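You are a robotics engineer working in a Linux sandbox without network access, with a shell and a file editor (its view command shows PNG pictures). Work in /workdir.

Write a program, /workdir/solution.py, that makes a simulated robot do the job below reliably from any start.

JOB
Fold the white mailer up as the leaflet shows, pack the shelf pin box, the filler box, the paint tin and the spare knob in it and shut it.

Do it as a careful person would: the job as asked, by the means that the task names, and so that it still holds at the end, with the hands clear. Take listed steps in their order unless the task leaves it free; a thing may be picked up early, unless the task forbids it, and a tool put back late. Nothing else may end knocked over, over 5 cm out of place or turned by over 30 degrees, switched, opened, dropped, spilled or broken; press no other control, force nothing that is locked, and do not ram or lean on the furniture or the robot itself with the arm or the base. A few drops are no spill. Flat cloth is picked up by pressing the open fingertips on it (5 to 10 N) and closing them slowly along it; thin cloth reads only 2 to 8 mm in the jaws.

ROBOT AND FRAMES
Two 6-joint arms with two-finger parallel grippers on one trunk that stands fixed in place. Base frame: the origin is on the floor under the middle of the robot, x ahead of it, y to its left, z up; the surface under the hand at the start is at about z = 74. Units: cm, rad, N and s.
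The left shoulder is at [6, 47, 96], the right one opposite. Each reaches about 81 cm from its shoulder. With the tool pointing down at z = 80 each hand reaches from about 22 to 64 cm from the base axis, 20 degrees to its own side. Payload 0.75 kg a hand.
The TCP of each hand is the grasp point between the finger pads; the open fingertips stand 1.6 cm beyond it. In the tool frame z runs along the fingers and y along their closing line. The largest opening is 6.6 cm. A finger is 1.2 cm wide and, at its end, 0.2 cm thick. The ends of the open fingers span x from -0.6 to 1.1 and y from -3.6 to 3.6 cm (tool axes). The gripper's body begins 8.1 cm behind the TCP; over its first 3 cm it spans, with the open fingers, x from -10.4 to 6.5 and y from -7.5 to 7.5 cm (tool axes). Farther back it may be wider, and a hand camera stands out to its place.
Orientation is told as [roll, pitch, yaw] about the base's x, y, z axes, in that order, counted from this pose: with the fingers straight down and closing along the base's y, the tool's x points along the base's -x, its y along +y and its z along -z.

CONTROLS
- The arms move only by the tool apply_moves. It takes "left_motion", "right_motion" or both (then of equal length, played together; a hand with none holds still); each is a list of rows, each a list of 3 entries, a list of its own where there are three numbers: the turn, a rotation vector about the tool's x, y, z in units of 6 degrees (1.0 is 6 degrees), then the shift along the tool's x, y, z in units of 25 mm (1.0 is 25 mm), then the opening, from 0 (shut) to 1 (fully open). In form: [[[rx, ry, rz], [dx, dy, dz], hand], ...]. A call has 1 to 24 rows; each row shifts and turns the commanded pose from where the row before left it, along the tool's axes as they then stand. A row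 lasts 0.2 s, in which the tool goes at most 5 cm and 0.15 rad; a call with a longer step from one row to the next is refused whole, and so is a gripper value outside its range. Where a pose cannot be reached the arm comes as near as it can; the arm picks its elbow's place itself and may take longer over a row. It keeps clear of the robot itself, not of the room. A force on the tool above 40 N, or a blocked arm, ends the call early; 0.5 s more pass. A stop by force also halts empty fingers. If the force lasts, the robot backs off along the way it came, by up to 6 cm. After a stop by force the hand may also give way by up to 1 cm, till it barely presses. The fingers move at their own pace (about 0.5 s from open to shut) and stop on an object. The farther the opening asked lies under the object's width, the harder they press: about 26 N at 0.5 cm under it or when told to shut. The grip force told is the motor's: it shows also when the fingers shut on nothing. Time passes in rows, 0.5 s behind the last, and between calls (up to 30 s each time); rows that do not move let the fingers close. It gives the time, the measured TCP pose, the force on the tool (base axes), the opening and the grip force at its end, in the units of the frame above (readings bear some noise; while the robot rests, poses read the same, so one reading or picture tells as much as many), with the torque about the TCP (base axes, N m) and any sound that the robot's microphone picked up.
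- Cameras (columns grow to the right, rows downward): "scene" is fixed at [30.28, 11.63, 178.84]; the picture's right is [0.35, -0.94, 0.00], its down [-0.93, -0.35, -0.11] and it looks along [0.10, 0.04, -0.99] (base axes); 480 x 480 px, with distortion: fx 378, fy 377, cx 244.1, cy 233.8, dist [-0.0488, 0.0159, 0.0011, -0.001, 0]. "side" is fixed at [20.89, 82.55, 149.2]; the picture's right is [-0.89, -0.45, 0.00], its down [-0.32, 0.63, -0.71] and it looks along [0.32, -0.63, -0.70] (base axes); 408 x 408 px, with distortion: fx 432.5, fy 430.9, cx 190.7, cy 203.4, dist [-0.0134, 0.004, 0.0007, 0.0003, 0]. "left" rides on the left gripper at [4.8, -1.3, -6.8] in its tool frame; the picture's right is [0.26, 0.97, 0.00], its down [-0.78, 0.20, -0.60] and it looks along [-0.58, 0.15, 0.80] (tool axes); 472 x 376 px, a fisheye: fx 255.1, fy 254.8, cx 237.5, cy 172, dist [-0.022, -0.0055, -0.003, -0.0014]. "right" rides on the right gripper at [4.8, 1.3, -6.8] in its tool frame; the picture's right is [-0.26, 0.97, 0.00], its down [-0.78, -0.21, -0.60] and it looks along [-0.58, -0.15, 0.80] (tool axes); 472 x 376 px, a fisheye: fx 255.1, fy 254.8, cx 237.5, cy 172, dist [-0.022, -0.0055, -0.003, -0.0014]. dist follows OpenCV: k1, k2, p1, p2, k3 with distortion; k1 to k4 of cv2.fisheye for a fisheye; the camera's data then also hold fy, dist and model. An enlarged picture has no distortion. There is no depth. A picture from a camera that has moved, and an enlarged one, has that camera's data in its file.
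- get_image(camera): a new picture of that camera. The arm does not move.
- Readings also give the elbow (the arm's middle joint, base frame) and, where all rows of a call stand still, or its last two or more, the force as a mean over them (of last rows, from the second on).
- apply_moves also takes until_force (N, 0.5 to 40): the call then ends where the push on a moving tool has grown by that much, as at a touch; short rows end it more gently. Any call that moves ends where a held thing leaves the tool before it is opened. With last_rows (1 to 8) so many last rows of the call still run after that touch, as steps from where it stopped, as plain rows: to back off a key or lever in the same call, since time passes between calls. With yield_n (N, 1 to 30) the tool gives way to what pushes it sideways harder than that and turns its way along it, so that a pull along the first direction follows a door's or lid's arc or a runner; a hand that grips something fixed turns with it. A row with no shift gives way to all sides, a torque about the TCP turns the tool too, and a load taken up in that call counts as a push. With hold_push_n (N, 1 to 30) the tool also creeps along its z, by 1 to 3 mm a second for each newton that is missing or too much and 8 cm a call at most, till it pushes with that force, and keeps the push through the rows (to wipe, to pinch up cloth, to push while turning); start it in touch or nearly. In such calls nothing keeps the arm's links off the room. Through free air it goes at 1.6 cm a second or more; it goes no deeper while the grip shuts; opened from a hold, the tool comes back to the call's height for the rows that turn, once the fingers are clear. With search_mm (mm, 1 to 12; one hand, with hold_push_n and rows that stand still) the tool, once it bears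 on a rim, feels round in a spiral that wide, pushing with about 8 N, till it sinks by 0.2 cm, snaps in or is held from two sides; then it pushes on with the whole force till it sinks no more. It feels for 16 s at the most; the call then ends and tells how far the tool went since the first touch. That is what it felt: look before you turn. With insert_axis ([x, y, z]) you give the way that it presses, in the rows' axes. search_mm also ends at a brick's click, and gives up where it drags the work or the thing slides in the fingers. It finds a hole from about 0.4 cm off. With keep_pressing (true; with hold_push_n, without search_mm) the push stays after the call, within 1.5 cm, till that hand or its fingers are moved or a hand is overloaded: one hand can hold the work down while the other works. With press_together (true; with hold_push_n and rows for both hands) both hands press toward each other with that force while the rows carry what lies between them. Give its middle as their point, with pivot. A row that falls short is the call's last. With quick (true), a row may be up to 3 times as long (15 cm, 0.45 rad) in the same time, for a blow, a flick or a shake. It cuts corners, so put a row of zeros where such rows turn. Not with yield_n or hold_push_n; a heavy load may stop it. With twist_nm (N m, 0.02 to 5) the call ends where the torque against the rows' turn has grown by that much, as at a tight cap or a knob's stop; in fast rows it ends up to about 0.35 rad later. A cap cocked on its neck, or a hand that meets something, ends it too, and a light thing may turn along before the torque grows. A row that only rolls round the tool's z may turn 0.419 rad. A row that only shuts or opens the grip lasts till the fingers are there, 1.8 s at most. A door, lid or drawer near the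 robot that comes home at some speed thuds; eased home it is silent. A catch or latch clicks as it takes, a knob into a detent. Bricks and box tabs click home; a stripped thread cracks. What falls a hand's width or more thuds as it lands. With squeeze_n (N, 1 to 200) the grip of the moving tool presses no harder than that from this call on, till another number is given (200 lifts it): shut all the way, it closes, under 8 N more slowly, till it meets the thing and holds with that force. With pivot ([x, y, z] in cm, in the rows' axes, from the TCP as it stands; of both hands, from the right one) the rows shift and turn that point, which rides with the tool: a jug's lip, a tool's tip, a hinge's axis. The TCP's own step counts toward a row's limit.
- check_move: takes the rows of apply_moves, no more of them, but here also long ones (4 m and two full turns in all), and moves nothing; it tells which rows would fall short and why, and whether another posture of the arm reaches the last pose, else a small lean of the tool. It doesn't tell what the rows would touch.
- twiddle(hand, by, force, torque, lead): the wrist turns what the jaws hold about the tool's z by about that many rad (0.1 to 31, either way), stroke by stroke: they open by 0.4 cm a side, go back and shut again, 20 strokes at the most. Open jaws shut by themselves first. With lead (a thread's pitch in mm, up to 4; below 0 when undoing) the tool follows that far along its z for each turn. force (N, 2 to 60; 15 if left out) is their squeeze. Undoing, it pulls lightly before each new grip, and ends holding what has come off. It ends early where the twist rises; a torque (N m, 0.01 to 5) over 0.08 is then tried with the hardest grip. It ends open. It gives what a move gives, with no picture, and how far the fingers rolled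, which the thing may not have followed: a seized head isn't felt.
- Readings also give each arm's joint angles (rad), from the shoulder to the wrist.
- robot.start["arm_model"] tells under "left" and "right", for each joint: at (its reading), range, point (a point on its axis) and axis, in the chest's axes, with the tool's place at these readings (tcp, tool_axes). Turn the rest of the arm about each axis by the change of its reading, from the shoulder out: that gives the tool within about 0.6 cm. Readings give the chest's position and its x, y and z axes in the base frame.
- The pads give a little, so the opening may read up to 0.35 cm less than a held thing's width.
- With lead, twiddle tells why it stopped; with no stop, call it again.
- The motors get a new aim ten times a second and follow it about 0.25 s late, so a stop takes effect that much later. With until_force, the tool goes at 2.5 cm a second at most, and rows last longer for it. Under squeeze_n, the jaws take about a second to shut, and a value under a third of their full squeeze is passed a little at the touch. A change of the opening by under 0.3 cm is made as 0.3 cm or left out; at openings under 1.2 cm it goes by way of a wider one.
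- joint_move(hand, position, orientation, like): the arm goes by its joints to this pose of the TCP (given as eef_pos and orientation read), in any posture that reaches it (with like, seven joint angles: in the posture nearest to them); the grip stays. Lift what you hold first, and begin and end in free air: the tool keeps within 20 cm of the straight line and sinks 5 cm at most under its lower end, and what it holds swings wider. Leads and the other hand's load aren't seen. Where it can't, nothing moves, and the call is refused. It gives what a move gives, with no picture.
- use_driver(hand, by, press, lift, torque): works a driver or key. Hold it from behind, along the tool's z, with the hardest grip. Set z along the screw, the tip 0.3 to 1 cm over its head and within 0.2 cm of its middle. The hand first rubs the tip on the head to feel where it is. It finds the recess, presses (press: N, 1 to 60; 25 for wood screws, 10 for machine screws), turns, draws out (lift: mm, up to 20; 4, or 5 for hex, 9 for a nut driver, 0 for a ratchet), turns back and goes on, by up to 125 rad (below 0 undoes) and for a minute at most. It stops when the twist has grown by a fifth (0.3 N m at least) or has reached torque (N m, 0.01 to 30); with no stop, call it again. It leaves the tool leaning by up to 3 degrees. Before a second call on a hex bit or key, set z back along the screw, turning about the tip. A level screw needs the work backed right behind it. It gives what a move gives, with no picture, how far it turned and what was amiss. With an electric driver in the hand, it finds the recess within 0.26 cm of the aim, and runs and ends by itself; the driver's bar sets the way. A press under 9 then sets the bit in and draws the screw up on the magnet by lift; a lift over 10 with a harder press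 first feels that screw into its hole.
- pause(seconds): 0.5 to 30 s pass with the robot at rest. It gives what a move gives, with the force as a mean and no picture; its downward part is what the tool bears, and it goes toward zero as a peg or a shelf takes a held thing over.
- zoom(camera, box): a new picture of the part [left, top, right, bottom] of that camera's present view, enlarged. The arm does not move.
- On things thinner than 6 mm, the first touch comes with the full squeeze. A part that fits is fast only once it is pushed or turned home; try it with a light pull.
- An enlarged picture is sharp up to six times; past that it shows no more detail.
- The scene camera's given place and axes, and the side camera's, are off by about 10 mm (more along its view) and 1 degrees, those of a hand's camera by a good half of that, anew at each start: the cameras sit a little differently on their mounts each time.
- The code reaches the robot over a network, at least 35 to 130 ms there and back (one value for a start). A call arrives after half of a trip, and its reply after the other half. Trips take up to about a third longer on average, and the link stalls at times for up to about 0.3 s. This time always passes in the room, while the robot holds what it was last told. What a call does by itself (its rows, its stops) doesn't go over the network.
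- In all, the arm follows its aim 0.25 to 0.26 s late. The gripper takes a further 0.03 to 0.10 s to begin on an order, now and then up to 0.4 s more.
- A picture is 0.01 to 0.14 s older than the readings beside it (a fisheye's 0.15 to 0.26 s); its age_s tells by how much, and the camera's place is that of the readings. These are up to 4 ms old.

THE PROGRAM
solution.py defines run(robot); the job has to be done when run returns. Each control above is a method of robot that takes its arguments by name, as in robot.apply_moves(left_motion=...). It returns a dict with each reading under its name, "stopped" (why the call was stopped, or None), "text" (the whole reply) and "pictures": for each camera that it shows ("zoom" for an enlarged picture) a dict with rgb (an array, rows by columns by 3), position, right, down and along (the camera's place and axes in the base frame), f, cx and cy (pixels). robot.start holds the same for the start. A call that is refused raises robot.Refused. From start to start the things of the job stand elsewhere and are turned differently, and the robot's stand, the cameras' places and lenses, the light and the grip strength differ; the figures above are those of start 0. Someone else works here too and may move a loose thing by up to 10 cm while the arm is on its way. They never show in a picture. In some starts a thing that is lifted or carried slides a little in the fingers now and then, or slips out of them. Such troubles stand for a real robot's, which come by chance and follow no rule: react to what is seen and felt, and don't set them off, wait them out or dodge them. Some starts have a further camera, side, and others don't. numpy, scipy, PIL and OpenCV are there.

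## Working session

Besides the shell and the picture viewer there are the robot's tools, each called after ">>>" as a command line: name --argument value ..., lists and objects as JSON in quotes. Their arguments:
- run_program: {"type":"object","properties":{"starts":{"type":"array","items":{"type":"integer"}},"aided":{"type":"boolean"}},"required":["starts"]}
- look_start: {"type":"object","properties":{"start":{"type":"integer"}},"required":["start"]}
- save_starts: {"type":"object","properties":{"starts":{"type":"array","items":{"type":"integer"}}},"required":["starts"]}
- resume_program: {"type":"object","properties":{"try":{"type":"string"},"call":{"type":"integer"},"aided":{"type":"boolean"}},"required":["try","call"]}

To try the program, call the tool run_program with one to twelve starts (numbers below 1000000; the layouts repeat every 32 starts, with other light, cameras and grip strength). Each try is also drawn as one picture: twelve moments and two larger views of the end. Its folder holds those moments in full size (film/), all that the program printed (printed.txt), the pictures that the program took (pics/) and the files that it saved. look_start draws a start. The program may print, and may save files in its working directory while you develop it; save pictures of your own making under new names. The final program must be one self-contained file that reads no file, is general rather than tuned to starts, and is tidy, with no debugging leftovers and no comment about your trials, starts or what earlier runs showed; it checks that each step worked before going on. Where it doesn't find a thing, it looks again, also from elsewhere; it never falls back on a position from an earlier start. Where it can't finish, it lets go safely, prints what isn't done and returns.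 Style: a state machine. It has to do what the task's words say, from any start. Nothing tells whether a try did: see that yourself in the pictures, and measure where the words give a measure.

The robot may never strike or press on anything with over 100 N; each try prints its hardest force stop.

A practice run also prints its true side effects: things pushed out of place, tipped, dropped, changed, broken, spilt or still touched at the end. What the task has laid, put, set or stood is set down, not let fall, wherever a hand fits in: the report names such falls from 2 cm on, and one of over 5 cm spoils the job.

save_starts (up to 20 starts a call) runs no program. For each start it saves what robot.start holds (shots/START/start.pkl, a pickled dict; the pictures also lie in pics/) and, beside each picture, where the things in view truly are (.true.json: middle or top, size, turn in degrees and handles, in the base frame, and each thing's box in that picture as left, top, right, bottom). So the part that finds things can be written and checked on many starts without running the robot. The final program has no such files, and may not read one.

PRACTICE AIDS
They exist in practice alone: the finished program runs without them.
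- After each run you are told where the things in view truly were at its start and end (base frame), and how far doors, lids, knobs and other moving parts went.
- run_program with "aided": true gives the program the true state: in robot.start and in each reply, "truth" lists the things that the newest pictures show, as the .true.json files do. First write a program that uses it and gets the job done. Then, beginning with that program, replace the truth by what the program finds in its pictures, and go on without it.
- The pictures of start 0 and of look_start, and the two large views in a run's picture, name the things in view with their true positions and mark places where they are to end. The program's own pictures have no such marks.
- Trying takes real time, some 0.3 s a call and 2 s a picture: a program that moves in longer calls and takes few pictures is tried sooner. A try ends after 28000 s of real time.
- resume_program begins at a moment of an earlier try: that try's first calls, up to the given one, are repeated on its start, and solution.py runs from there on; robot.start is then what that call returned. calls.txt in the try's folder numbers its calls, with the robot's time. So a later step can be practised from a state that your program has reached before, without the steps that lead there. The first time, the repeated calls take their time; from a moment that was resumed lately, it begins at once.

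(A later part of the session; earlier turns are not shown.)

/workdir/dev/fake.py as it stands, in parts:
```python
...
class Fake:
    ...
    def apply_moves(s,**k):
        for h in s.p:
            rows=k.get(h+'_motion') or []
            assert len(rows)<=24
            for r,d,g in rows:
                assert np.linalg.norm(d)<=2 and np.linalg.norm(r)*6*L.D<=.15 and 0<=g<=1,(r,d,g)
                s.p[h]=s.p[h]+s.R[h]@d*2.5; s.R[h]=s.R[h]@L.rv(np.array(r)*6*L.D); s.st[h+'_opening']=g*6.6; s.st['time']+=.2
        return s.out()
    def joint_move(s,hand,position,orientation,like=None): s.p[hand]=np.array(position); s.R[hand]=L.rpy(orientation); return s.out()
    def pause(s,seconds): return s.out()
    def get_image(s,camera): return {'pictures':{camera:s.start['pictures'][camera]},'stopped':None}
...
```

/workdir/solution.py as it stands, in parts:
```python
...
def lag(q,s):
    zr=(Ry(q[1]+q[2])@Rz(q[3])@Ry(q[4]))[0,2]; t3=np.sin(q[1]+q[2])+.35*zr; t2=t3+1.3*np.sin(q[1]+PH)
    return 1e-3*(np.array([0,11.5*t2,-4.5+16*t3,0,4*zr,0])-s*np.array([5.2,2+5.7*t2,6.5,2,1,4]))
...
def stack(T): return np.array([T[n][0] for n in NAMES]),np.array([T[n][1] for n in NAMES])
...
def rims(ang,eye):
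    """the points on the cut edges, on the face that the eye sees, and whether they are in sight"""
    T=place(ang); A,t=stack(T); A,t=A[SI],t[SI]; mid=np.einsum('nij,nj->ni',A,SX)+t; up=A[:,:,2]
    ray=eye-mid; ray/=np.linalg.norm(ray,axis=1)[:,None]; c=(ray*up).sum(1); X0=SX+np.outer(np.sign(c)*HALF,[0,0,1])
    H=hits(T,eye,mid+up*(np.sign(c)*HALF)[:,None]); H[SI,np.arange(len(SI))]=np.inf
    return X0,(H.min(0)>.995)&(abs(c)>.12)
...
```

View /workdir/tmp/a.png

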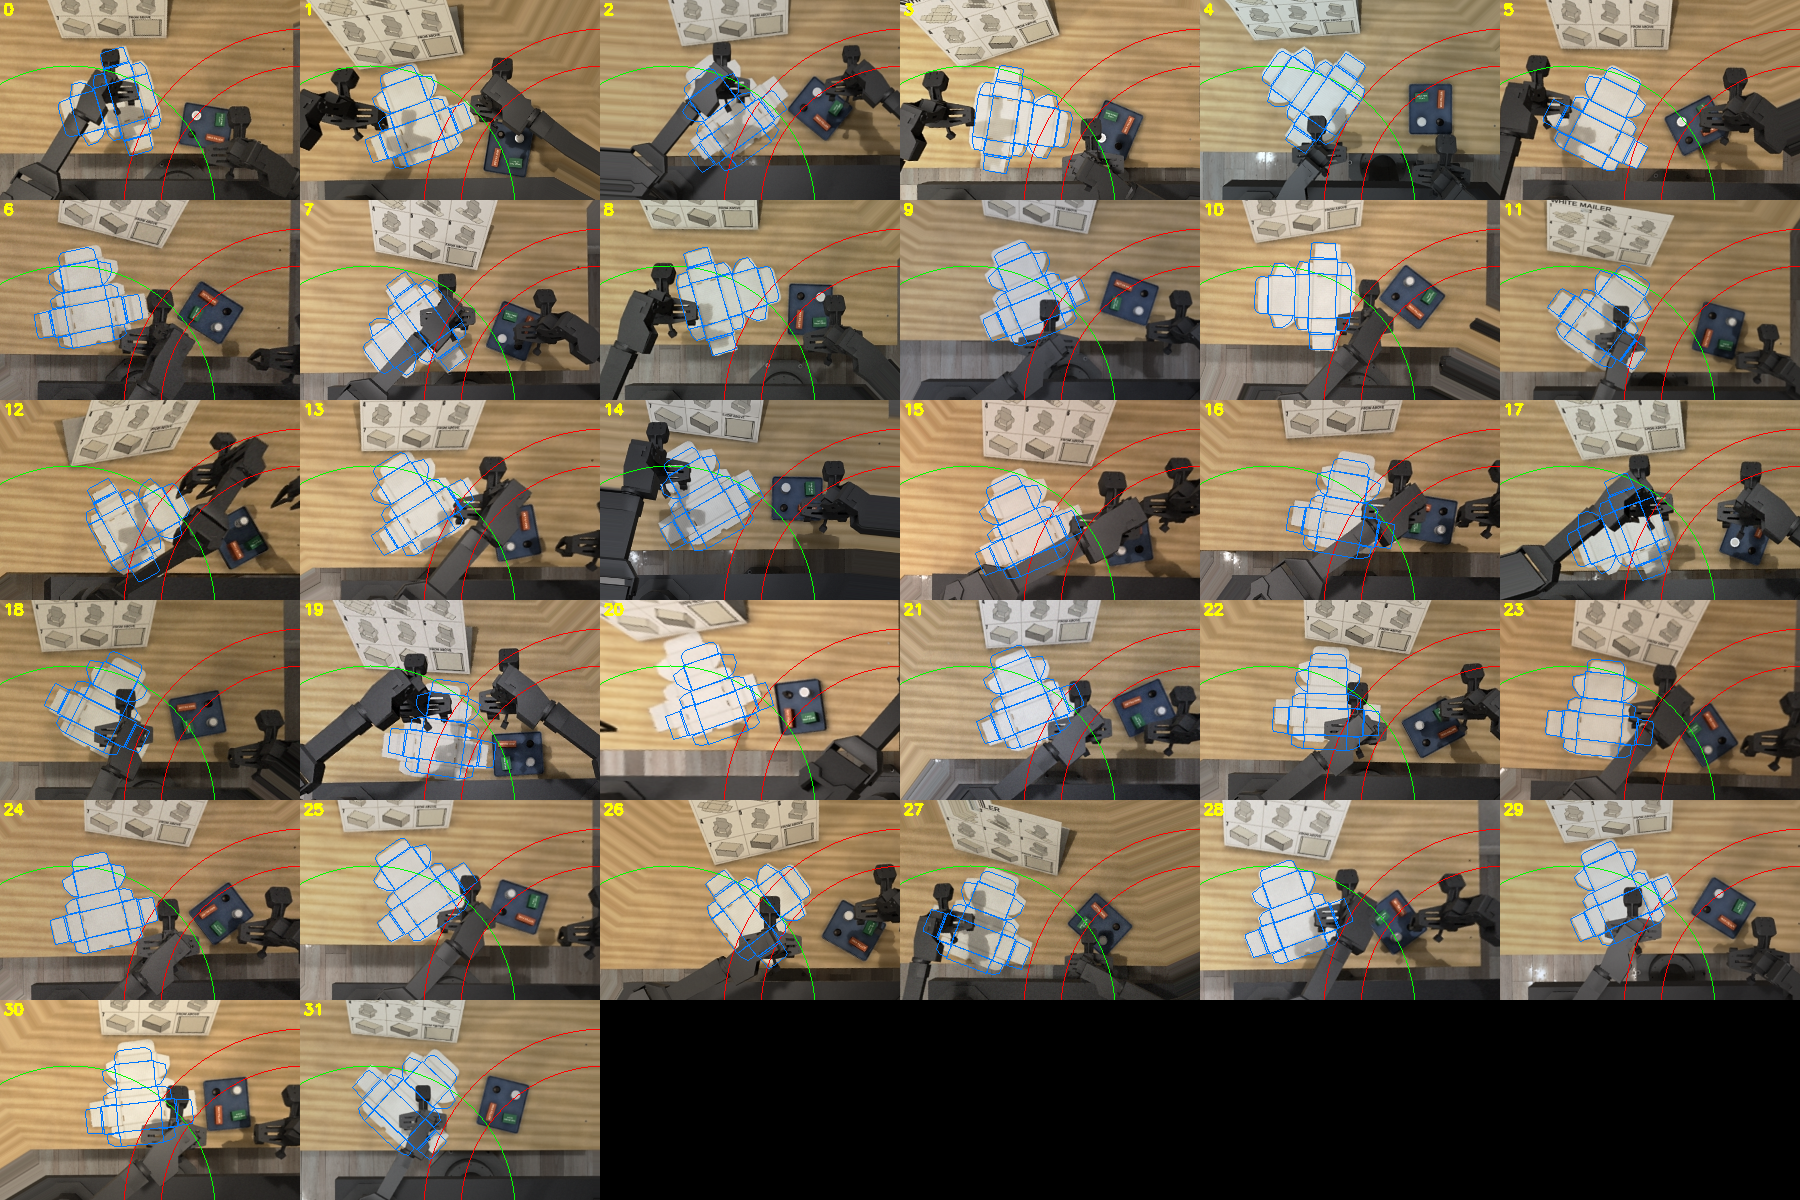

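```bash
mkdir -p /workdir/src && cd /workdir
cat > src/10_kin.py <<'E'
"""Folds the white mailer, packs it and shuts it.

Lengths are in cm. A pose is a 4 x 4 matrix; a hand's pose is that of the point between its fingertips.
The mailer's frame lies under the middle of its floor, with x along the box and y toward the lid.
"""
import cv2
import numpy as np
from scipy.spatial.transform import Rotation

DEG = np.pi / 180
EX, EY, EZ = np.eye(3)
TABLE = 74.0


# ---------------------------------------------------------------- geometry

def unit(v):
    v = np.asarray(v, float)
    return v / (np.linalg.norm(v, axis=-1, keepdims=True) + 1e-12)


def wrap(a):
    return (a + np.pi) % (2 * np.pi) - np.pi


def rot(v):
    v = np.asarray(v, float)
    return Rotation.from_rotvec(v.reshape(-1, 3)).as_matrix().reshape(*v.shape, 3)


def rotvec(R):
    return Rotation.from_matrix(R.reshape(-1, 3, 3)).as_rotvec().reshape(R.shape[:-1])


def spin(axis, angle):
    """Turns about the x, y or z axis (0, 1, 2)."""
    R = np.zeros(np.shape(angle) + (3, 3))
    i, j = (axis + 1) % 3, (axis + 2) % 3
    R[..., axis, axis] = 1
    R[..., i, i] = R[..., j, j] = np.cos(angle)
    R[..., j, i] = np.sin(angle)
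    R[..., i, j] = -R[..., j, i]
    return R


def pose(R=np.eye(3), p=(0, 0, 0)):
    T = np.zeros(np.broadcast_shapes(np.shape(R)[:-2], np.shape(p)[:-1]) + (4, 4))
    T[..., :3, :3], T[..., :3, 3], T[..., 3, 3] = R, p, 1
    return T


def shift(x=0., y=0., z=0.):
    return pose(p=(x, y, z))


def inv(T):
    R = np.swapaxes(T[..., :3, :3], -1, -2)
    return pose(R, -(R @ T[..., :3, 3:])[..., 0])


def apply(T, points):
    return np.asarray(points, float) @ np.swapaxes(T[..., :3, :3], -1, -2) + T[..., None, :3, 3]


def about(point, turn):
    R = rot(turn)
    return pose(R, point - R @ point)


def aimed(tip, fingers, closing):
    """A hand's pose from its tip, the way its fingers point and their closing line."""
    z = unit(fingers)
    y = unit(closing - z * (z @ closing))
    return pose(np.c_[np.cross(y, z), y, z], tip)


def on_table(spot):
    """The frame of a thing at spot = (x, y, yaw)."""
    spot = np.asarray(spot, float)
    return pose(spin(2, spot[..., 2]), spot * [1, 1, 0] + TABLE * EZ)


def gap_between(A, B):
    """The shift and the turn, in the outer axes, that take pose A to pose B."""
    return np.r_[B[:3, 3] - A[:3, 3], rotvec(B[:3, :3] @ A[:3, :3].T)]


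def nudged(T, d):
    return pose(rot(d[3:]) @ T[:3, :3], T[:3, 3] + d[:3])


def between(A, B, step=1.5, turn=8 * DEG):
    """Poses on the straight way from A (left out) to B."""
    d = gap_between(A, B)
    n = int(max(np.linalg.norm(d[:3]) / step, np.linalg.norm(d[3:]) / turn)) + 1
    return [nudged(A, d * (k + 1) / n) for k in range(n)]


FLIP = pose(spin(2, np.pi))


# ---------------------------------------------------------------- the arms' kinematics

SHOULDER = {'left': np.array([6., 47., 96.]), 'right': np.array([6., -47., 96.])}
UPPER, CRANK, FORE = np.hypot(5.955, 30), np.arctan2(5.955, 30), 30.
TIP = np.array([.3, 0, 1.6])
HAND = TIP + 19.98 * EZ
DOWN = np.diag([-1., 1., -1.])
JOINT_LOW = np.array([-2.9, -1.7, .55, -2.85, .3, -2.9])
JOINT_HIGH = np.array([2.9, 1.17, 2.95, 2.85, 2.1, 2.9])
OPEN = 6.59


def elbow_and_wrist(side, q):
    heading = np.stack([np.cos(q[..., 0]), np.sin(q[..., 0]), 0 * q[..., 0]], -1)
    a, b = q[..., 1:2] + CRANK, q[..., 1:2] + q[..., 2:3]
    elbow = SHOULDER[side] + UPPER * (np.sin(a) * heading + np.cos(a) * EZ)
    return elbow, elbow + FORE * (np.sin(b) * heading + np.cos(b) * EZ)


def forward(side, q):
    R = (spin(2, q[..., 0]) @ spin(1, q[..., 1] + q[..., 2]) @ spin(2, q[..., 3])
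         @ spin(1, q[..., 4]) @ spin(2, q[..., 5]))
    return pose(R, elbow_and_wrist(side, q)[1] + R @ HAND)


def inverse(side, T):
    """The joint angles for a pose; the arm is stretched toward one that it cannot reach."""
    d = T[..., :3, 3] - T[..., :3, :3] @ HAND - SHOULDER[side]
    waist = np.arctan2(d[..., 1], d[..., 0])
    bend = np.arccos(np.clip(((d ** 2).sum(-1) - UPPER ** 2 - FORE ** 2) / (2 * UPPER * FORE), -1, 1))
    lean = (np.arctan2(np.hypot(d[..., 0], d[..., 1]), d[..., 2])
            - np.arctan2(FORE * np.sin(bend), UPPER + FORE * np.cos(bend)))
    M = np.swapaxes(spin(2, waist) @ spin(1, lean + bend), -1, -2) @ T[..., :3, :3]
    return np.stack([waist, lean - CRANK, bend + CRANK, np.arctan2(M[..., 1, 2], M[..., 0, 2]),
                     np.arccos(np.clip(M[..., 2, 2], -1, 1)), np.arctan2(M[..., 2, 1], -M[..., 2, 0])], -1)


def joint_room(q):
    """How far the joints are from the ends of their useful ranges."""
    return np.minimum(q - JOINT_LOW, JOINT_HIGH - q).min(-1)


def tip_jacobian(side, q):
    return (forward(side, q + 1e-5 * np.eye(6))[:, :3, 3] - forward(side, q)[:3, 3]).T / 1e-5


# ---------------------------------------------------------------- the hand's shape

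def hand_boxes(side):
    """Rail, depth camera, its bracket, hand camera and wrist, as low and high corners."""
    y = (-2.6, 0) if side == 'left' else (0, 2.6)
    return np.array([[(-2.8, -7.5, -12.1), (1.7, 7.5, -9.7)], [(-10.7, -2.2, -14.6), (-5.8, 2.2, -10.9)],
                     [(-6, -2, -16), (0, 2, -12)], [(3.2, y[0], -11.1), (6.2, y[1], -8.4)],
                     [(-3.5, -3.5, -23), (3, 3.5, -12)]])


def body_distance(side, points):
    """From points in the hand's frame to the hand without its fingers."""
    nearest = np.inf
    for low, high in hand_boxes(side):
        out = np.maximum(low - points, points - high)
        nearest = np.minimum(nearest, np.linalg.norm(np.maximum(out, 0), axis=-1) + np.minimum(out.max(-1), 0))
    return nearest


def finger_distance(points, gap):
    x, y, back = points[..., 0], abs(points[..., 1]) - gap / 2, -points[..., 2]
    depth = np.clip(back, 0, 6.5)
    out = np.stack([np.maximum(x - .5 - .2 * depth, -x - .5 - .35 * depth),
                    np.maximum(.096 * depth - y, y - .2 - .42 * depth), np.maximum(-back, back - 10)], -1)
    return np.linalg.norm(np.maximum(out, 0), axis=-1) + np.minimum(out.max(-1), 0)


def body_corners(side):
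    return np.array([[box[i, 0], box[j, 1], box[k, 2]] for box in hand_boxes(side)
                     for i in (0, 1) for j in (0, 1) for k in (0, 1)])


def finger_corners(gap):
    return np.array([[x, s * (gap / 2 + y), z] for s in (1, -1)
                     for x, y, z in ((-.5, 0, 0), (.5, 0, 0), (-2.2, 2.9, -6.5), (1.5, 2.9, -6.5))])


def segment_distance(a, b, points):
    d = (b - a)[..., None, :]
    r = points - a[..., None, :]
    t = np.clip((r * d).sum(-1) / (d * d).sum(-1), 0, 1)
    return np.linalg.norm(r - t[..., None] * d, axis=-1)
E
cat > src/20_model.py <<'E'


# ---------------------------------------------------------------- the mailer

HALF = .15


class Panel:
    """A piece of the blank, as it lies when flat: its crease, its cut edges and its outline."""

    def __init__(self, parent, crease, out, cuts, outline=None):
        self.parent = parent
        self.crease = np.array([*crease, HALF])
        self.out = np.array([*out, 0.])
        self.axis = np.cross(self.out, EZ)
        self.cuts = [np.array(c, float) for c in cuts]
        corners = np.vstack(self.cuts) if outline is None else np.array(outline)
        self.outline = cv2.convexHull(corners.astype(np.float32))[:, 0].astype(float)


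def make_panels():
    def mirror(line, sx, sy):
        return [(sx * x, sy * y) for x, y in (line if sx * sy > 0 else line[::-1])]

    def oblong(x0, x1, y0, y1):
        return [(x0, y0), (x1, y0), (x1, y1), (x0, y1)]

    slot = [(7.97, 1.72), (7.97, 3.98), (8.43, 3.98), (8.43, 1.72), (7.97, 1.72)]
    notch = [(-1.08 * np.cos(t), -11.2 + 1.08 * np.sin(t)) for t in np.linspace(0, np.pi, 7)]
    tuck = [(7.31, 21.85), (7.27, 25.03), (6.96, 25.97), (6.12, 26.76), (5.04, 27.05)]
    ear = [(8.6, 5.77), (13.16, 5.77), (13.53, 6.14), (13.54, 9.44), (11.05, 10.86), (8.6, 11.04)]
    wing = [(7.82, 11.57), (8.7, 11.77), (9.75, 12.38), (10.75, 13.31), (11.77, 14.61), (12.66, 16),
            (12.68, 19.42), (7.82, 21.13)]
    inner = [(20.99, 1.98), (21.28, 2.07), (21.28, 3.6), (20.99, 3.69), (20.99, 4.83), (15.31, 5.12)]
    panels = {
        'floor': Panel(None, (0, 0), (1, 0), [mirror(slot, a, b) for a in (1, -1) for b in (1, -1)],
                       oblong(-8.83, 8.83, -5.4, 5.4)),
        'front': Panel('floor', (0, -5.4), (0, -1), [[(-8.5, -11.2), *notch, (8.5, -11.2)]],
                       oblong(-8.5, 8.5, -11.2, -5.4)),
        'back': Panel('floor', (0, 5.4), (0, 1), [], oblong(-8.5, 8.5, 5.4, 11.2)),
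        'lid': Panel('back', (0, 11.2), (0, 1), [], oblong(-7.75, 7.75, 11.2, 21.7)),
        'tuck': Panel('lid', (0, 21.7), (0, 1), [tuck + mirror(tuck, -1, 1)])}
    for s, n in ((1, 'R'), (-1, 'L')):
        panels['front ear ' + n] = Panel('front', (s * 8.49, -8), (s, 0), [mirror(ear, s, -1)])
        panels['back ear ' + n] = Panel('back', (s * 8.49, 8), (s, 0), [mirror(ear, s, 1)])
        panels['wing ' + n] = Panel('lid', (s * 7.75, 16), (s, 0), [mirror(wing, s, 1)])
        panels['outer ' + n] = Panel('floor', (s * 8.83, 0), (s, 0),
                                     [mirror([(14.64, 5.55), (8.83, 5.55)], s, b) for b in (1, -1)])
        panels['top ' + n] = Panel('outer ' + n, (s * 14.64, 0), (s, 0), [], oblong(s * 14.64, s * 15.31, -5.15, 5.15))
        panels['inner ' + n] = Panel('top ' + n, (s * 15.31, 0), (s, 0), [mirror(mirror(inner, 1, -1) + inner, s, 1)])
    return panels


PANELS = make_panels()
NAMES = list(PANELS)
INDEX = {name: i for i, name in enumerate(NAMES)}
SIGN = {'R': 1, 'L': -1}


def carried_by(name):
    """Which panels turn along when this one's crease is folded."""
    def hangs(n):
        return n == name or n is not None and hangs(PANELS[n].parent)
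    return np.array([hangs(n) for n in NAMES])


CARRIED = np.array([carried_by(name) for name in NAMES])


def placed(angles):
    """Each panel's move from the flat blank into the mailer's frame; angles in degrees by name."""
    moves = [np.eye(4)]
    for name in NAMES[1:]:
        p = PANELS[name]
        moves.append(moves[INDEX[p.parent]] @ about(p.crease, p.axis * angles.get(name, 0.) * DEG))
    return np.array(moves)


def moved(moves, points, owner):
    return np.einsum('nij,nj->ni', moves[owner, :3, :3], points) + moves[owner, :3, 3]


def within(outline, xy, margin=0.):
    edge = unit(np.roll(outline, -1, 0) - outline)
    return (edge[:, 0] * (xy[:, None, 1] - outline[:, 1]) - edge[:, 1] * (xy[:, None, 0] - outline[:, 0]) >= margin).all(1)


def along_lines(lines, step):
    """Points on lines of the flat blank, with the outward normals there."""
    points, normals = [], []
    for line in lines:
        for a, b in zip(line[:-1], line[1:]):
            length = np.linalg.norm(b - a)
            if length > .4:
                n = max(1, int(length / step))
                points += [[*(a + (k + .5) / n * (b - a)), HALF] for k in range(n)]
                normals += [[(b - a)[1] / length, (a - b)[0] / length, 0]] * n
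    return np.reshape(points, (-1, 3)), np.reshape(normals, (-1, 3))


def card_points(step):
    """Points all over the card, and the panel of each."""
    grid = np.stack(np.meshgrid(np.arange(-21, 21.1, step), np.arange(-11, 27, step)), -1).reshape(-1, 2)
    parts = [np.vstack([np.insert(grid[within(p.outline, grid, .3)], 2, HALF, 1), np.insert(p.outline, 2, HALF, 1),
                        along_lines([np.vstack([p.outline, p.outline[:1]])], step * .7)[0]]) for p in PANELS.values()]
    return np.vstack(parts), np.repeat(np.arange(len(parts)), [len(p) for p in parts])


CARD, CARD_OWNER = card_points(1.5)


def card(angles):
    return moved(placed(angles), CARD, CARD_OWNER)


def on_panel(name, tip, toward_wrist):
    """The hand's pose, on the flat blank, for a pinch of that panel by its faces."""
    return aimed([*tip, HALF], -np.array([*toward_wrist, 0.]), EZ)


def sprung_back(angle):
    """Where a crease comes to rest after it was held at this angle."""
    return max(0., min(angle - 16, .59 * angle))
E
cat > src/30_vision.py <<'E'


# ---------------------------------------------------------------- pictures

def lens(picture, points):
    """The pixels of points given in the camera's axes."""
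    x, y, z = np.moveaxis(points, -1, 0)
    model, k = picture.get('model'), picture.get('dist')
    if model == 'fisheye':
        r = np.hypot(x, y) + 1e-9
        t = np.minimum(np.arctan2(r, z), 1.45)
        scale = t * np.polyval([k[3], k[2], k[1], k[0], 1], t * t) / r
        u, v = x * scale, y * scale
    else:
        u, v = x / np.maximum(z, 1e-3), y / np.maximum(z, 1e-3)
        if k is not None:
            r2 = np.minimum(u * u + v * v, 2)
            scale = np.polyval([k[4], k[1], k[0], 1], r2)
            u, v = (u * scale + 2 * k[2] * u * v + k[3] * (r2 + 2 * u * u),
                    v * scale + k[2] * (r2 + 2 * v * v) + 2 * k[3] * u * v)
    return np.stack([picture['cx'] + picture['f'] * u, picture['cy'] + picture.get('fy', picture['f']) * v], -1)


def camera_pose(data):
    u, _, vt = np.linalg.svd(np.c_[data['right'], data['down'], data['along']])
    return pose(u @ vt, data['position'])


def project(picture, camera, points):
    return lens(picture, (points - camera[:3, 3]) @ camera[:3, :3])


def sample(image, pixels):
    flat = pixels.reshape(-1, 2).astype(np.float32)
    padded = np.vstack([flat, np.zeros((512 - len(flat) % 512, 2), np.float32)]).reshape(-1, 512, 2)
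    values = cv2.remap(image, padded, None, cv2.INTER_LINEAR, borderMode=cv2.BORDER_REPLICATE)
    return values.reshape(-1, *image.shape[2:])[:len(flat)].reshape(*pixels.shape[:-1], *image.shape[2:])


def disc(size):
    return cv2.getStructuringElement(cv2.MORPH_ELLIPSE, (size, size))


def clear_of_robot(rgb):
    """1 where the picture shows neither the black robot nor its own border."""
    bright = rgb.max(2)
    dark = (bright < .3 * np.percentile(bright, 90)).astype(np.uint8)
    clear = 1 - cv2.dilate(cv2.morphologyEx(dark, cv2.MORPH_OPEN, disc(11)), disc(9))
    clear[:3] = clear[-3:] = clear[:, :3] = clear[:, -3:] = 0
    return clear.astype(np.float32)


def across(pixels, along, outward):
    """Unit normals of lines in the picture, pointing to the outward side."""
    n = unit((along - pixels)[:, ::-1] * [1, -1])
    return n * np.where(((outward - pixels) * n).sum(1) < 0, -1, 1)[:, None]


def brightness_falls(image, clear, pixels, normals, reach):
    """The best fall in brightness along each normal: its offset in pixels and its strength."""
    s = np.arange(-reach - 1.5, reach + 1.6, .5)
    line = pixels[:, None] + s[:, None] * normals[:, None]
    values = sample(image, line)
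    fall, s = values[:, :-4] - values[:, 4:], s[2:-2]
    strength = fall / (values[:, :-4] + 12) * (sample(clear, line[:, 2:-2]) > .99)
    peak = (fall[:, 1:-1] >= fall[:, :-2]) & (fall[:, 1:-1] > fall[:, 2:])
    score = np.where(peak, np.minimum(strength[:, 1:-1], .35) * np.exp(-.5 * (s[1:-1] / reach) ** 2), 0)
    i, row = score.argmax(1) + 1, np.arange(len(pixels))
    a, b, c = fall[row, i - 1], fall[row, i], fall[row, i + 1]
    return s[i] + .25 * np.clip((a - c) / (a - 2 * b + c - 1e-6), -1, 1), np.where(score.max(1) > 0, strength[row, i], 0)


def robust_step(J, misfit, weight, scale, z):
    """A step of robust least squares for values z with a unit prior; gives the new z and its covariance."""
    step = np.zeros(len(z))
    for _ in range(3):
        w = weight / (1 + ((misfit - J @ step) / scale) ** 2) ** 2 / scale ** 2
        H = (J.T * w) @ J + np.eye(len(z))
        step = np.linalg.solve(H, (J.T * w) @ misfit - z)
    return z + step, np.linalg.inv(H)


def find_mount(picture, side, gap):
    """A hand camera's pose in its hand's frame, from the outline of the open fingers."""
    s = 1 if side == 'left' else -1
    nominal = camera_pose(dict(position=np.array([4.8, -1.3 * s, -6.8]) - TIP, right=[.26 * s, .97, 0],
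                               down=[-.78, .205 * s, -.6], along=[-.58, .15 * s, .8]))
    lines = [((-.34, 0, 0), (.34, 0, 0), (0, -1, 0)), ((-.557, .019, -.2), (-2.593, .576, -6), (-1, -1, 0)),
             ((.571, .382, -.4), (1.243, 1.714, -3.6), (1, 0, .3))]
    points, along, outward = (np.vstack(part) for part in zip(*[
        (np.linspace(a, b, 12) * [1, y, 1] + [0, y * gap / 2, 0], np.tile(np.subtract(b, a) * [1, y, 1], (12, 1)),
         np.tile(np.multiply(n, [1, y, 1]), (12, 1))) for y in (1, -1) for a, b, n in lines]))
    image = picture['rgb'].max(2).astype(np.float32)
    spread = np.r_[[.6] * 3, [.6 * DEG] * 3]

    def see(z, where=points):
        return project(picture, nudged(nominal, z * spread), where)

    z = np.zeros(6)
    normals = -across(see(z), see(z, points + .01 * along), see(z, points + .01 * outward))
    grid = np.stack(np.meshgrid(*[np.arange(-1.8, 1.81, .2)] * 3), -1).reshape(-1, 3)
    pixels = project(picture, nominal, points - grid[:, None])
    level = np.log(cv2.GaussianBlur(image, (0, 0), 1.5) + 15)
    contrast = np.minimum(sample(level, pixels - 4 * normals) - sample(level, pixels + 4 * normals), .8)
    z[:3] = grid[contrast.sum(1).argmax()] / spread[:3]
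    for reach in (8, 8, 5, 5, 3, 3):
        pixels = see(z)
        offset, strength = brightness_falls(image, np.ones_like(image), pixels, normals, reach)
        J = np.stack([((see(z + e) - pixels) * normals).sum(1) / .01 for e in .01 * np.eye(6)], 1)
        z, _ = robust_step(J, offset, strength > .2, max(.6, reach / 2 - 1), z)
    return nudged(nominal, z * spread)


# ---------------------------------------------------------------- the mailer in a picture

def edge_points():
    parts = [along_lines(p.cuts, .35) for p in PANELS.values()]
    return (np.vstack([p[0] for p in parts]), np.vstack([p[1] for p in parts]),
            np.repeat(np.arange(len(parts)), [len(p[0]) for p in parts]))


EDGE, EDGE_NORMAL, EDGE_OWNER = edge_points()


def ray_hits(moves, eye, points):
    """Where along the rays from the eye (0) through the points (1) each panel is met; inf where it is not."""
    hits = np.full((len(NAMES), len(points)), np.inf)
    for i, panel in enumerate(PANELS.values()):
        R, p = moves[i, :3, :3], moves[i, :3, 3]
        start, ray = (eye - p) @ R, (points - eye) @ R
        for z in (0, 2 * HALF):
            t = (z - start[2]) / (ray[:, 2] + 1e-12)
            met = within(panel.outline, start[:2] + t[:, None] * ray[:, :2]) & (t > 0)
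            hits[i] = np.where(met, np.minimum(hits[i], t), hits[i])
    return hits


class EdgeFit:
    """Fits the mailer's cut edges to a picture.

    Its values z, each with a unit prior, are the mailer's slide and turn on the table,
    the camera's shift and its turn about a pivot, and the creases' angles.
    """

    def __init__(self, picture, camera, pivot, angles, spread):
        self.picture, self.camera, self.pivot, self.angles, self.spread = picture, camera, pivot, angles, spread
        self.image = cv2.GaussianBlur(picture['rgb'][..., 2].astype(np.float32), (0, 0), .6)
        self.level = np.log(cv2.GaussianBlur(self.image, (0, 0), 2.5) + 15)
        self.clear = clear_of_robot(picture['rgb'])

    def state(self, z):
        """The move that corrects the camera's pose in the mailer's frame, and the angles."""
        x = z * self.spread
        move = pose(spin(2, x[2]), [x[0], x[1], 0]) @ pose(p=x[3:6]) @ about(self.pivot, x[6:9])
        return move, {name: self.angles[name] + d / DEG for name, d in zip(NAMES[1:], x[9:])}

    def view(self, z):
        """The edge points in sight: their pixels, normals, weights, and how the pixels move with z."""
        move, angles = self.state(z)
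        camera, moves = move @ self.camera, placed(angles)
        eye, up = camera[:3, 3], moves[EDGE_OWNER, :3, 2]
        points = moved(moves, EDGE, EDGE_OWNER)
        facing = (unit(eye - points) * up).sum(1)
        points += up * HALF * np.sign(facing)[:, None]
        hits = ray_hits(moves, eye, points)
        hits[EDGE_OWNER, np.arange(len(points))] = np.inf
        pixels = project(self.picture, camera, points)
        seen = (hits.min(0) > .995) & (abs(facing) > .12) & (sample(self.clear, pixels) > .99)
        seen &= unit(points - eye) @ camera[:3, 2] > .15
        points, pixels, owner = points[seen], pixels[seen], EDGE_OWNER[seen]
        slope = np.stack([project(self.picture, camera, points + .01 * e) - pixels for e in np.eye(3)], -1) / .01
        outward = np.einsum('nij,nj->ni', moves[owner, :3, :3], EDGE_NORMAL[seen])
        along = np.einsum('nij,nj->ni', slope, np.cross(up[seen], outward))
        normals = across(pixels, pixels + along, pixels + np.einsum('nij,nj->ni', slope, outward))
        pivot = apply(move, [self.pivot])[0]
        flow = [0 * points - EX, 0 * points - EY, np.cross(points, EZ)]
        flow += [0 * points - move[:3, i] for i in range(3)] + [np.cross(points - pivot, move[:3, i]) for i in range(3)]
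        for i, panel in enumerate(PANELS.values()):
            if i:
                arm = points - apply(moves[i], [panel.crease])
                flow.append(np.cross(moves[i, :3, :3] @ panel.axis, arm) * CARRIED[i, owner, None])
        J = np.einsum('nij,knj->nik', slope, np.array(flow)) * self.spread
        return pixels, normals, np.clip(np.linalg.norm(along, axis=1) * .35 / 4, 0, 1), J

    def guesses(self, z0):
        """The best of many random values around z0, judged by the contrast across the edges."""
        pixels, normals, weight, J = self.view(z0)
        if len(pixels) < 20:
            return []
        every = slice(None, None, len(pixels) // 250 + 1)
        pixels, normals, weight, J = pixels[every], normals[every], weight[every] * every.step, J[every]
        rng = np.random.default_rng(0)
        Z = rng.normal(size=(3000, len(z0))) * 1.2 - z0
        for k in range(4):
            at = pixels + np.moveaxis(J @ Z.T, -1, 0)
            contrast = np.clip(sample(self.level, at - 4 * normals) - sample(self.level, at + 4 * normals), 0, .6)
            score = contrast * sample(self.clear, at) @ weight - .15 * ((Z + z0) ** 2).sum(1)
            best = Z[np.argsort(-score)[:25]]
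            Z = np.vstack([best, np.repeat(best, 40, 0) + rng.normal(size=(1000, len(z0))) * .4 / (k + 1)])
        return [z0 + best[i] for i in (0, 10, 24)]

    def refine(self, z):
        for reach in (12, 8, 5, 5, 3, 3, 2, 2):
            pixels, normals, weight, J = self.view(z)
            if len(pixels) < 20:
                return None
            offset, strength = brightness_falls(self.image, self.clear, pixels, normals, reach)
            found = weight * np.clip((strength - .06) / .12, 0, 1)
            z, covariance = robust_step(np.einsum('ni,nik->nk', normals, J), offset, found / 4, max(.7, reach / 2.5), z)
        good = found * np.exp(-offset ** 2)
        return dict(z=z, sd=np.sqrt(np.diag(covariance)), share=good.sum() / weight.sum(), count=good.sum(),
                    score=good.sum() - .3 * weight.sum() - .5 * z @ z, pixels=pixels, good=good)

    def solve(self):
        start = np.zeros(len(self.spread))
        fits = [fit for fit in map(self.refine, [start] + self.guesses(start)) if fit]
        return max(fits, key=lambda fit: fit['score'], default=None)
E
cat dev/fake.py; cat dev/b.sh; cat runs/032_start29/calls.txt | sed -n '205,225p' | cut -c1-200; ls runs/032_start29/pics | tail -20
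```

```text
"""kinematic stand-in, only to catch python errors before a real try"""
import sys,pickle,json,runpy,os,numpy as np
sys.path.insert(0,'/workdir/dev')
import lib0 as L
class Fake:
    class Refused(Exception): pass
    def __init__(s,n):
        s.start=pickle.load(open(f'/workdir/shots/{n}/start.pkl','rb')); T={}
        for c in ('scene','side','left','right'):
            for t in json.load(open(f'/workdir/shots/{n}/pics/000_{c}.true.json'))['things']: T[t['name']]=t
        for t in T.values():
            if 'now' in t: t['now']=float(os.environ.get('NOW',13))
        s.start['truth']=list(T.values()); s.st=dict(s.start); s.st['pictures']={}
        s.p={h:np.array(s.start[h+'_eef_pos']) for h in('left','right')}; s.R={h:L.rpy(s.start[h+'_orientation']) for h in s.p}; s.n=0
    def out(s):
        s.n+=1
        for h in s.p:
            s.st[h+'_eef_pos']=list(s.p[h]); s.st[h+'_orientation']=list(L.to_rpy(s.R[h])); q=L.ik(h,s.p[h],s.R[h])
            if q is None: print('FAKE unreachable',h,s.p[h])
            elif q[4]>2.19 or q[4]<.08 or abs(q[3])>3.05 or abs(q[5])>3.05 or q[2]>3.1: print('FAKE limit',h,q)
        return dict(s.st)
    def apply_moves(s,**k):
        for h in s.p:
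            rows=k.get(h+'_motion') or []
            assert len(rows)<=24
            for r,d,g in rows:
                assert np.linalg.norm(d)<=2 and np.linalg.norm(r)*6*L.D<=.15 and 0<=g<=1,(r,d,g)
                s.p[h]=s.p[h]+s.R[h]@d*2.5; s.R[h]=s.R[h]@L.rv(np.array(r)*6*L.D); s.st[h+'_opening']=g*6.6; s.st['time']+=.2
        return s.out()
    def joint_move(s,hand,position,orientation,like=None): s.p[hand]=np.array(position); s.R[hand]=L.rpy(orientation); return s.out()
    def pause(s,seconds): return s.out()
    def get_image(s,camera): return {'pictures':{camera:s.start['pictures'][camera]},'stopped':None}
    def zoom(s,camera,box): return {'pictures':{'zoom':s.start['pictures'][camera]},'stopped':None}
os.chdir('/workdir/tmp'); f=Fake(int(sys.argv[1])); runpy.run_path('/workdir/solution.py')['run'](f); print('FAKE ok',f.n,'calls',f.st['time'])
cd /workdir; cat dev/lib0.py dev/vis0.py dev/lib1.py dev/e1.py > solution.py; python dev/fake.py $1 2>&1 | grep -v '^  look' | grep -A12 -E 'FAKE|Traceback' | grep -v ' | M ' | tail -${2:-8}
205 267.2 s apply_moves
206 267.4 s get_image
207 269.5 s apply_moves
208 271.2 s apply_moves
209 271.3 s get_image
210 277.9 s pause
211 278.8 s joint_move
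212 279.7 s joint_move
213 280.9 s apply_moves
214 281.0 s get_image
215 281.2 s get_image
216 281.4 s get_image
217 283.3 s apply_moves
218 283.4 s get_image
219 285.1 s apply_moves
220 285.2 s get_image
221 287.5 s apply_moves
222 289.8 s apply_moves
223 289.9 s get_image
224 291.5 s apply_moves
225 291.6 s get_image
292_left.json
292_left.png
293_side.json
293_side.png
294_zoom.json
294_zoom.png
296_scene.json
296_scene.png
297_left.json
297_left.png
298_side.json
298_side.png
299_zoom.json
299_zoom.png
303_scene.json
303_scene.png
304_side.json
304_side.png
305_zoom.json
305_zoom.png
```

```bash
cd /workdir && python - <<'E'
import re
s=open('src/30_vision.py').read()
s=s.replace("""        return dict(z=z, sd=np.sqrt(np.diag(covariance)), share""","""        return dict(z=z, covariance=covariance * np.outer(self.spread, self.spread), share""")
s=s.replace("""share=good.sum() / weight.sum(), count=good.sum(),
                    score=good.sum() - .3 * weight.sum() - .5 * z @ z, pixels=pixels, good=good)""","""pixels=pixels, good=good,
                    share=good.sum() / weight.sum(), score=good.sum() - .3 * weight.sum() - .5 * z @ z)""")
open('src/30_vision.py','w').write(s)
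E
cat > src/40_arm.py <<'E'


# ---------------------------------------------------------------- driving an arm

STIFFNESS = np.array([43, 265, 227, 10.4, 37, 10.4])
BACKLASH = -np.array([.15, .07, .15, .3, .17, .38]) * DEG


class Trouble(Exception):
    """A step went wrong in a way that calls for letting go and looking again."""


def servo_lag(q, heading):
    """How far the joints rest from their command, by weight and by friction against their last heading."""
    hand = (spin(1, q[1] + q[2]) @ spin(2, q[3]) @ spin(1, q[4]))[0, 2]
    elbow = np.sin(q[1] + q[2]) + .35 * hand
    shoulder = elbow + 1.3 * np.sin(q[1] + CRANK)
    weight = np.array([0, 11.5 * shoulder, 16 * elbow - 4.5, 0, 4 * hand, 0])
    return 1e-3 * (weight - heading * np.array([5.2, 2 + 5.7 * shoulder, 6.5, 2, 1, 4]))


class Arm:
    """Moves one arm by joint aims, leading the command by what the soft joints lag."""

    def __init__(self, robot, side):
        self.robot, self.side = robot, side
        self.offset = np.zeros(6)    # the joints' true angles less their readings
        self.trim = np.zeros(6)      # what the last picture showed beyond that
        self.bias = np.zeros(6)      # the lag that the model misses
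        self.heading = np.zeros(6)
        self.push = 0.               # downward force, in N
        self.leaning = False         # keeps the big joints' friction lead as it is
        self.seen = False
        self.read(robot.start)
        self.grip = min(self.gap, OPEN)
        self.mount = None

    def read(self, reply):
        R = Rotation.from_euler('xyz', reply[self.side + '_orientation']).as_matrix() @ DOWN
        self.reading = pose(R, reply[self.side + '_eef_pos'] + R @ TIP)
        self.q = inverse(self.side, self.reading)
        self.gap = reply[self.side + '_opening']
        self.force = np.array(reply[self.side + '_wrist_force'])

    def resync(self, rise=1.):
        """Gives the arm a known command, a little above where it is."""
        T = shift(z=rise) @ self.reading
        angles = Rotation.from_matrix(T[:3, :3] @ DOWN).as_euler('xyz')
        self.read(self.robot.joint_move(hand=self.side, position=apply(T, [-TIP])[0].tolist(), orientation=angles.tolist()))
        self.command, self.aim, self.heading = T, self.q.copy(), np.zeros(6)

    def links(self):
        return self.q + BACKLASH * self.heading

    def pose(self):
        """Where the hand truly is, as well as is known."""
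        return nudged(forward(self.side, self.links() + self.offset), self.trim)

    def aimed_pose(self):
        return nudged(forward(self.side, self.aim + self.offset), self.trim)

    def aim_for(self, T):
        return inverse(self.side, nudged(T, -self.trim)) - self.offset

    def learn_lag(self):
        self.bias += wrap(self.links() - self.aim)

    def commanded(self, q, last):
        step = q - last
        step[:3] *= not self.leaning
        self.heading = np.clip(self.heading + step / .001, -1, 1)
        lead = -BACKLASH * self.heading - servo_lag(q, self.heading) - self.bias
        return forward(self.side, q + lead - tip_jacobian(self.side, q)[2] * self.push / 100 / STIFFNESS)

    def follow(self, aims, gaps=None, speed=2., turn=.1, **options):
        """Goes through joint aims, at most speed (cm) and turn (rad) a row, with the jaws at these gaps."""
        gaps = np.broadcast_to(self.grip if gaps is None else gaps, len(aims))
        rows = []
        for q, gap in zip(aims, gaps):
            if joint_room(q) < -.17:
                raise Trouble('a pose is out of reach')
            q0, gap0 = self.aim, self.grip
            way = forward(self.side, np.linspace(q0, q, 9))
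            steps = np.array([gap_between(a, b) for a, b in zip(way, way[1:])])
            n = int(8 * max(np.linalg.norm(steps[:, :3], axis=1).max() / speed,
                            np.linalg.norm(steps[:, 3:], axis=1).max() / turn)) + 1
            for f in (np.arange(n) + 1) / n:
                target = self.commanded(q0 + f * (q - q0), self.aim)
                self.aim, self.grip = q0 + f * (q - q0), gap0 + f * (gap - gap0)
                for T in between(self.command, target, 4.6, .145):
                    step = shift(*TIP) @ inv(self.command) @ T @ shift(*-TIP)
                    rows.append([(rotvec(step[:3, :3]) / (6 * DEG)).tolist(), (step[:3, 3] / 2.5).tolist(),
                                 float(np.clip(self.grip / OPEN, 0, 1))])
                    self.command = T
        for i in range(0, len(rows), 24):
            reply = self.robot.apply_moves(**{self.side + '_motion': rows[i:i + 24]}, **options)
            self.read(reply)
            if reply['stopped']:
                self.push, self.leaning = 0., False
                self.command, self.aim = self.reading, self.links()
                raise Trouble(reply['stopped'])

    def trace(self, poses, gaps=None, **options):
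        """Goes through poses in the base frame."""
        self.follow(self.aim_for(np.array(poses)), gaps, **options)

    def line(self, T, gap=None, **options):
        way = between(self.aimed_pose(), T, options.get('speed', 2.) * .95, options.get('turn', .1) * .95)
        self.trace(way, np.linspace(self.grip, self.grip if gap is None else gap, len(way) + 1)[1:], **options)

    def jaws(self, gap, squeeze=200, rows=3):
        self.follow([self.aim] * rows, gap, squeeze_n=squeeze)

    def wait(self, seconds):
        self.read(self.robot.pause(seconds=seconds))

    def picture(self):
        return self.robot.get_image(camera=self.side)['pictures'][self.side]

    def outline(self):
        """Points on the arm and the hand, for the other arm to keep clear of."""
        elbow, wrist = elbow_and_wrist(self.side, self.q)
        corners = np.vstack([body_corners(self.side), finger_corners(self.gap)])
        spine = np.vstack([np.linspace(SHOULDER[self.side], elbow, 8), np.linspace(elbow, wrist, 10)])
        return np.vstack([apply(self.pose(), corners), *(spine + 4 * e for e in np.vstack([np.eye(3), -np.eye(3)]))])


# ---------------------------------------------------------------- keeping track of the mailer

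class Tracker:
    """Estimates the mailer's place and folds, and the arms' joint offsets, from the hand cameras."""

    def __init__(self, arms):
        self.arms = arms
        self.x = np.zeros(16)    # the mailer's x, y, yaw and height, then each arm's offsets
        self.P = np.diag(np.r_[1, 1, 1, .2, np.tile(np.array([.6, .6, .8, 1.5, 1.5, 1.5]) * DEG, 2)] ** 2)
        self.angles = dict.fromkeys(NAMES[1:], 0.)
        self.doubt = dict.fromkeys(NAMES[1:], .3)
        self.slide = np.zeros(3)

    @property
    def spot(self):
        return self.x[:3]

    @property
    def frame(self):
        return shift(z=self.x[3]) @ on_table(self.x[:3])

    def disturb(self, cm, degrees, spot=None):
        """The mailer may have slid and turned by about this much."""
        if spot is not None:
            self.x[:3] = spot
        self.slide = np.hypot(self.slide, [cm, cm, degrees * DEG])

    def expect(self, angles, doubt):
        for name, angle in angles.items():
            self.angles[name], self.doubt[name] = angle, doubt

    def hand(self, arm):
        return inv(self.frame) @ arm.pose()

    def fit(self, arm, picture):
        hand = self.hand(arm)
        loose = np.r_[[.5] * 3, [1.3 * DEG] * 3] * (1 if arm.seen else 2)
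        spread = np.r_[self.slide + 1e-3, loose, np.array(list(self.doubt.values())) * DEG]
        fitter = EdgeFit(picture, hand @ arm.mount, hand[:3, 3], self.angles, spread)
        return fitter, fitter.solve()

    def look(self, arm):
        """Takes a picture with this hand and, if the mailer is recognised in it, updates everything."""
        fitter, fit = self.fit(arm, arm.picture())
        if fit is None or fit['share'] < .55 or fit['good'].sum() < 25:
            return False
        move, self.angles = fitter.state(fit['z'])
        sd = np.sqrt(np.diag(fit['covariance'])[9:]) / DEG
        self.doubt = {name: max(1.5 * s, .3 + .01 * self.angles[name]) if s < .5 * self.doubt[name] else self.doubt[name]
                      for name, s in zip(NAMES[1:], sd)}
        hand = self.hand(arm)
        A = np.c_[np.array([[1, 0, 0, 0, 0, 0], [0, 1, 0, 0, 0, 0], [-hand[1, 3], hand[0, 3], 0, 0, 0, 1]]).T, np.eye(6)]
        self.update(arm, move @ hand, A @ fit['covariance'][:9, :9] @ A.T)
        return True

    def update(self, arm, hand, noise):
        own = slice(4, 10) if arm.side == 'left' else slice(10, 16)

        def predicted(x):
            return inv(shift(z=x[3]) @ on_table(x[:3])) @ forward(arm.side, arm.links() + x[own])

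        self.P[:3, :3] += np.diag(self.slide ** 2)
        now = predicted(self.x)
        H = np.stack([gap_between(now, predicted(self.x + e)) / 1e-5 for e in 1e-5 * np.eye(16)], 1)
        S = H @ self.P @ H.T + noise + np.diag(np.r_[[.2] * 3, [.5 * DEG] * 3] ** 2)
        gain = self.P @ H.T @ np.linalg.inv(S)
        self.x += gain @ gap_between(now, hand)
        self.P -= gain @ H @ self.P
        self.slide = np.zeros(3)
        self.arms['left'].offset, self.arms['right'].offset = self.x[4:10].copy(), self.x[10:].copy()
        arm.trim = gap_between(forward(arm.side, arm.links() + arm.offset), self.frame @ hand)
        arm.seen = True
E
cat > dev/probe.py <<'E'
def run(robot):
    import pickle
    a=Arm(robot,'left'); a.resync(); rng=np.random.default_rng(1); out=[]
    T0=pose(DOWN,[45,40,92]); a.follow([a.aim_for(T0)],speed=4); a.resync(0)
    for i in range(110):
        while True:
            az=rng.uniform(-np.pi,np.pi); lean=rng.choice([0,20,40,55])*DEG; y=rng.uniform(5,75); z=74+rng.choice([.5,3,6,12])
            R=rot(np.array([np.cos(az),np.sin(az),0])*lean)@DOWN@spin(2,rng.uniform(-np.pi,np.pi))
            Ts=np.array([pose(R,[x,y,z]) for x in np.arange(43,12,-1.5)]); q=inverse('left',Ts); ok=joint_room(q)>0
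            n=len(ok) if ok.all() else ok.argmin()
            if n>=12 and abs(np.diff(q[:n],axis=0)).max()<.5: break
        qs=np.linspace(a.q,q[0],4)[1:-1]; way=list(forward('left',qs))+list(Ts[:n]); rows=[]; c=a.command
        for T in way:
            st=shift(*TIP)@inv(c)@T@shift(*-TIP); c=T; rows.append([(rotvec(st[:3,:3])/(6*DEG)).tolist(),(st[:3,3]/2.5).tolist(),1.])
        try: r=robot.check_move(left_motion=rows)
        except robot.Refused as e: print(e); continue
        out.append((np.array(way),r['text']))
        if i<3: print({k:v for k,v in r.items() if k!='pictures'})
    pickle.dump(out,open('probe.pkl','wb'))
E
cat src/10_kin.py src/20_model.py src/30_vision.py src/40_arm.py dev/probe.py > solution.py
sed -i 's/    def pause(s,seconds)/    def check_move(s,**k): return {"text":"ok","stopped":None}\n    def pause(s,seconds)/' dev/fake.py; python dev/fake.py 29 | tail -5
```

```text
{'text': 'ok', 'stopped': None}
{'text': 'ok', 'stopped': None}
{'text': 'ok', 'stopped': None}
FAKE ok 3 calls 1.2
```

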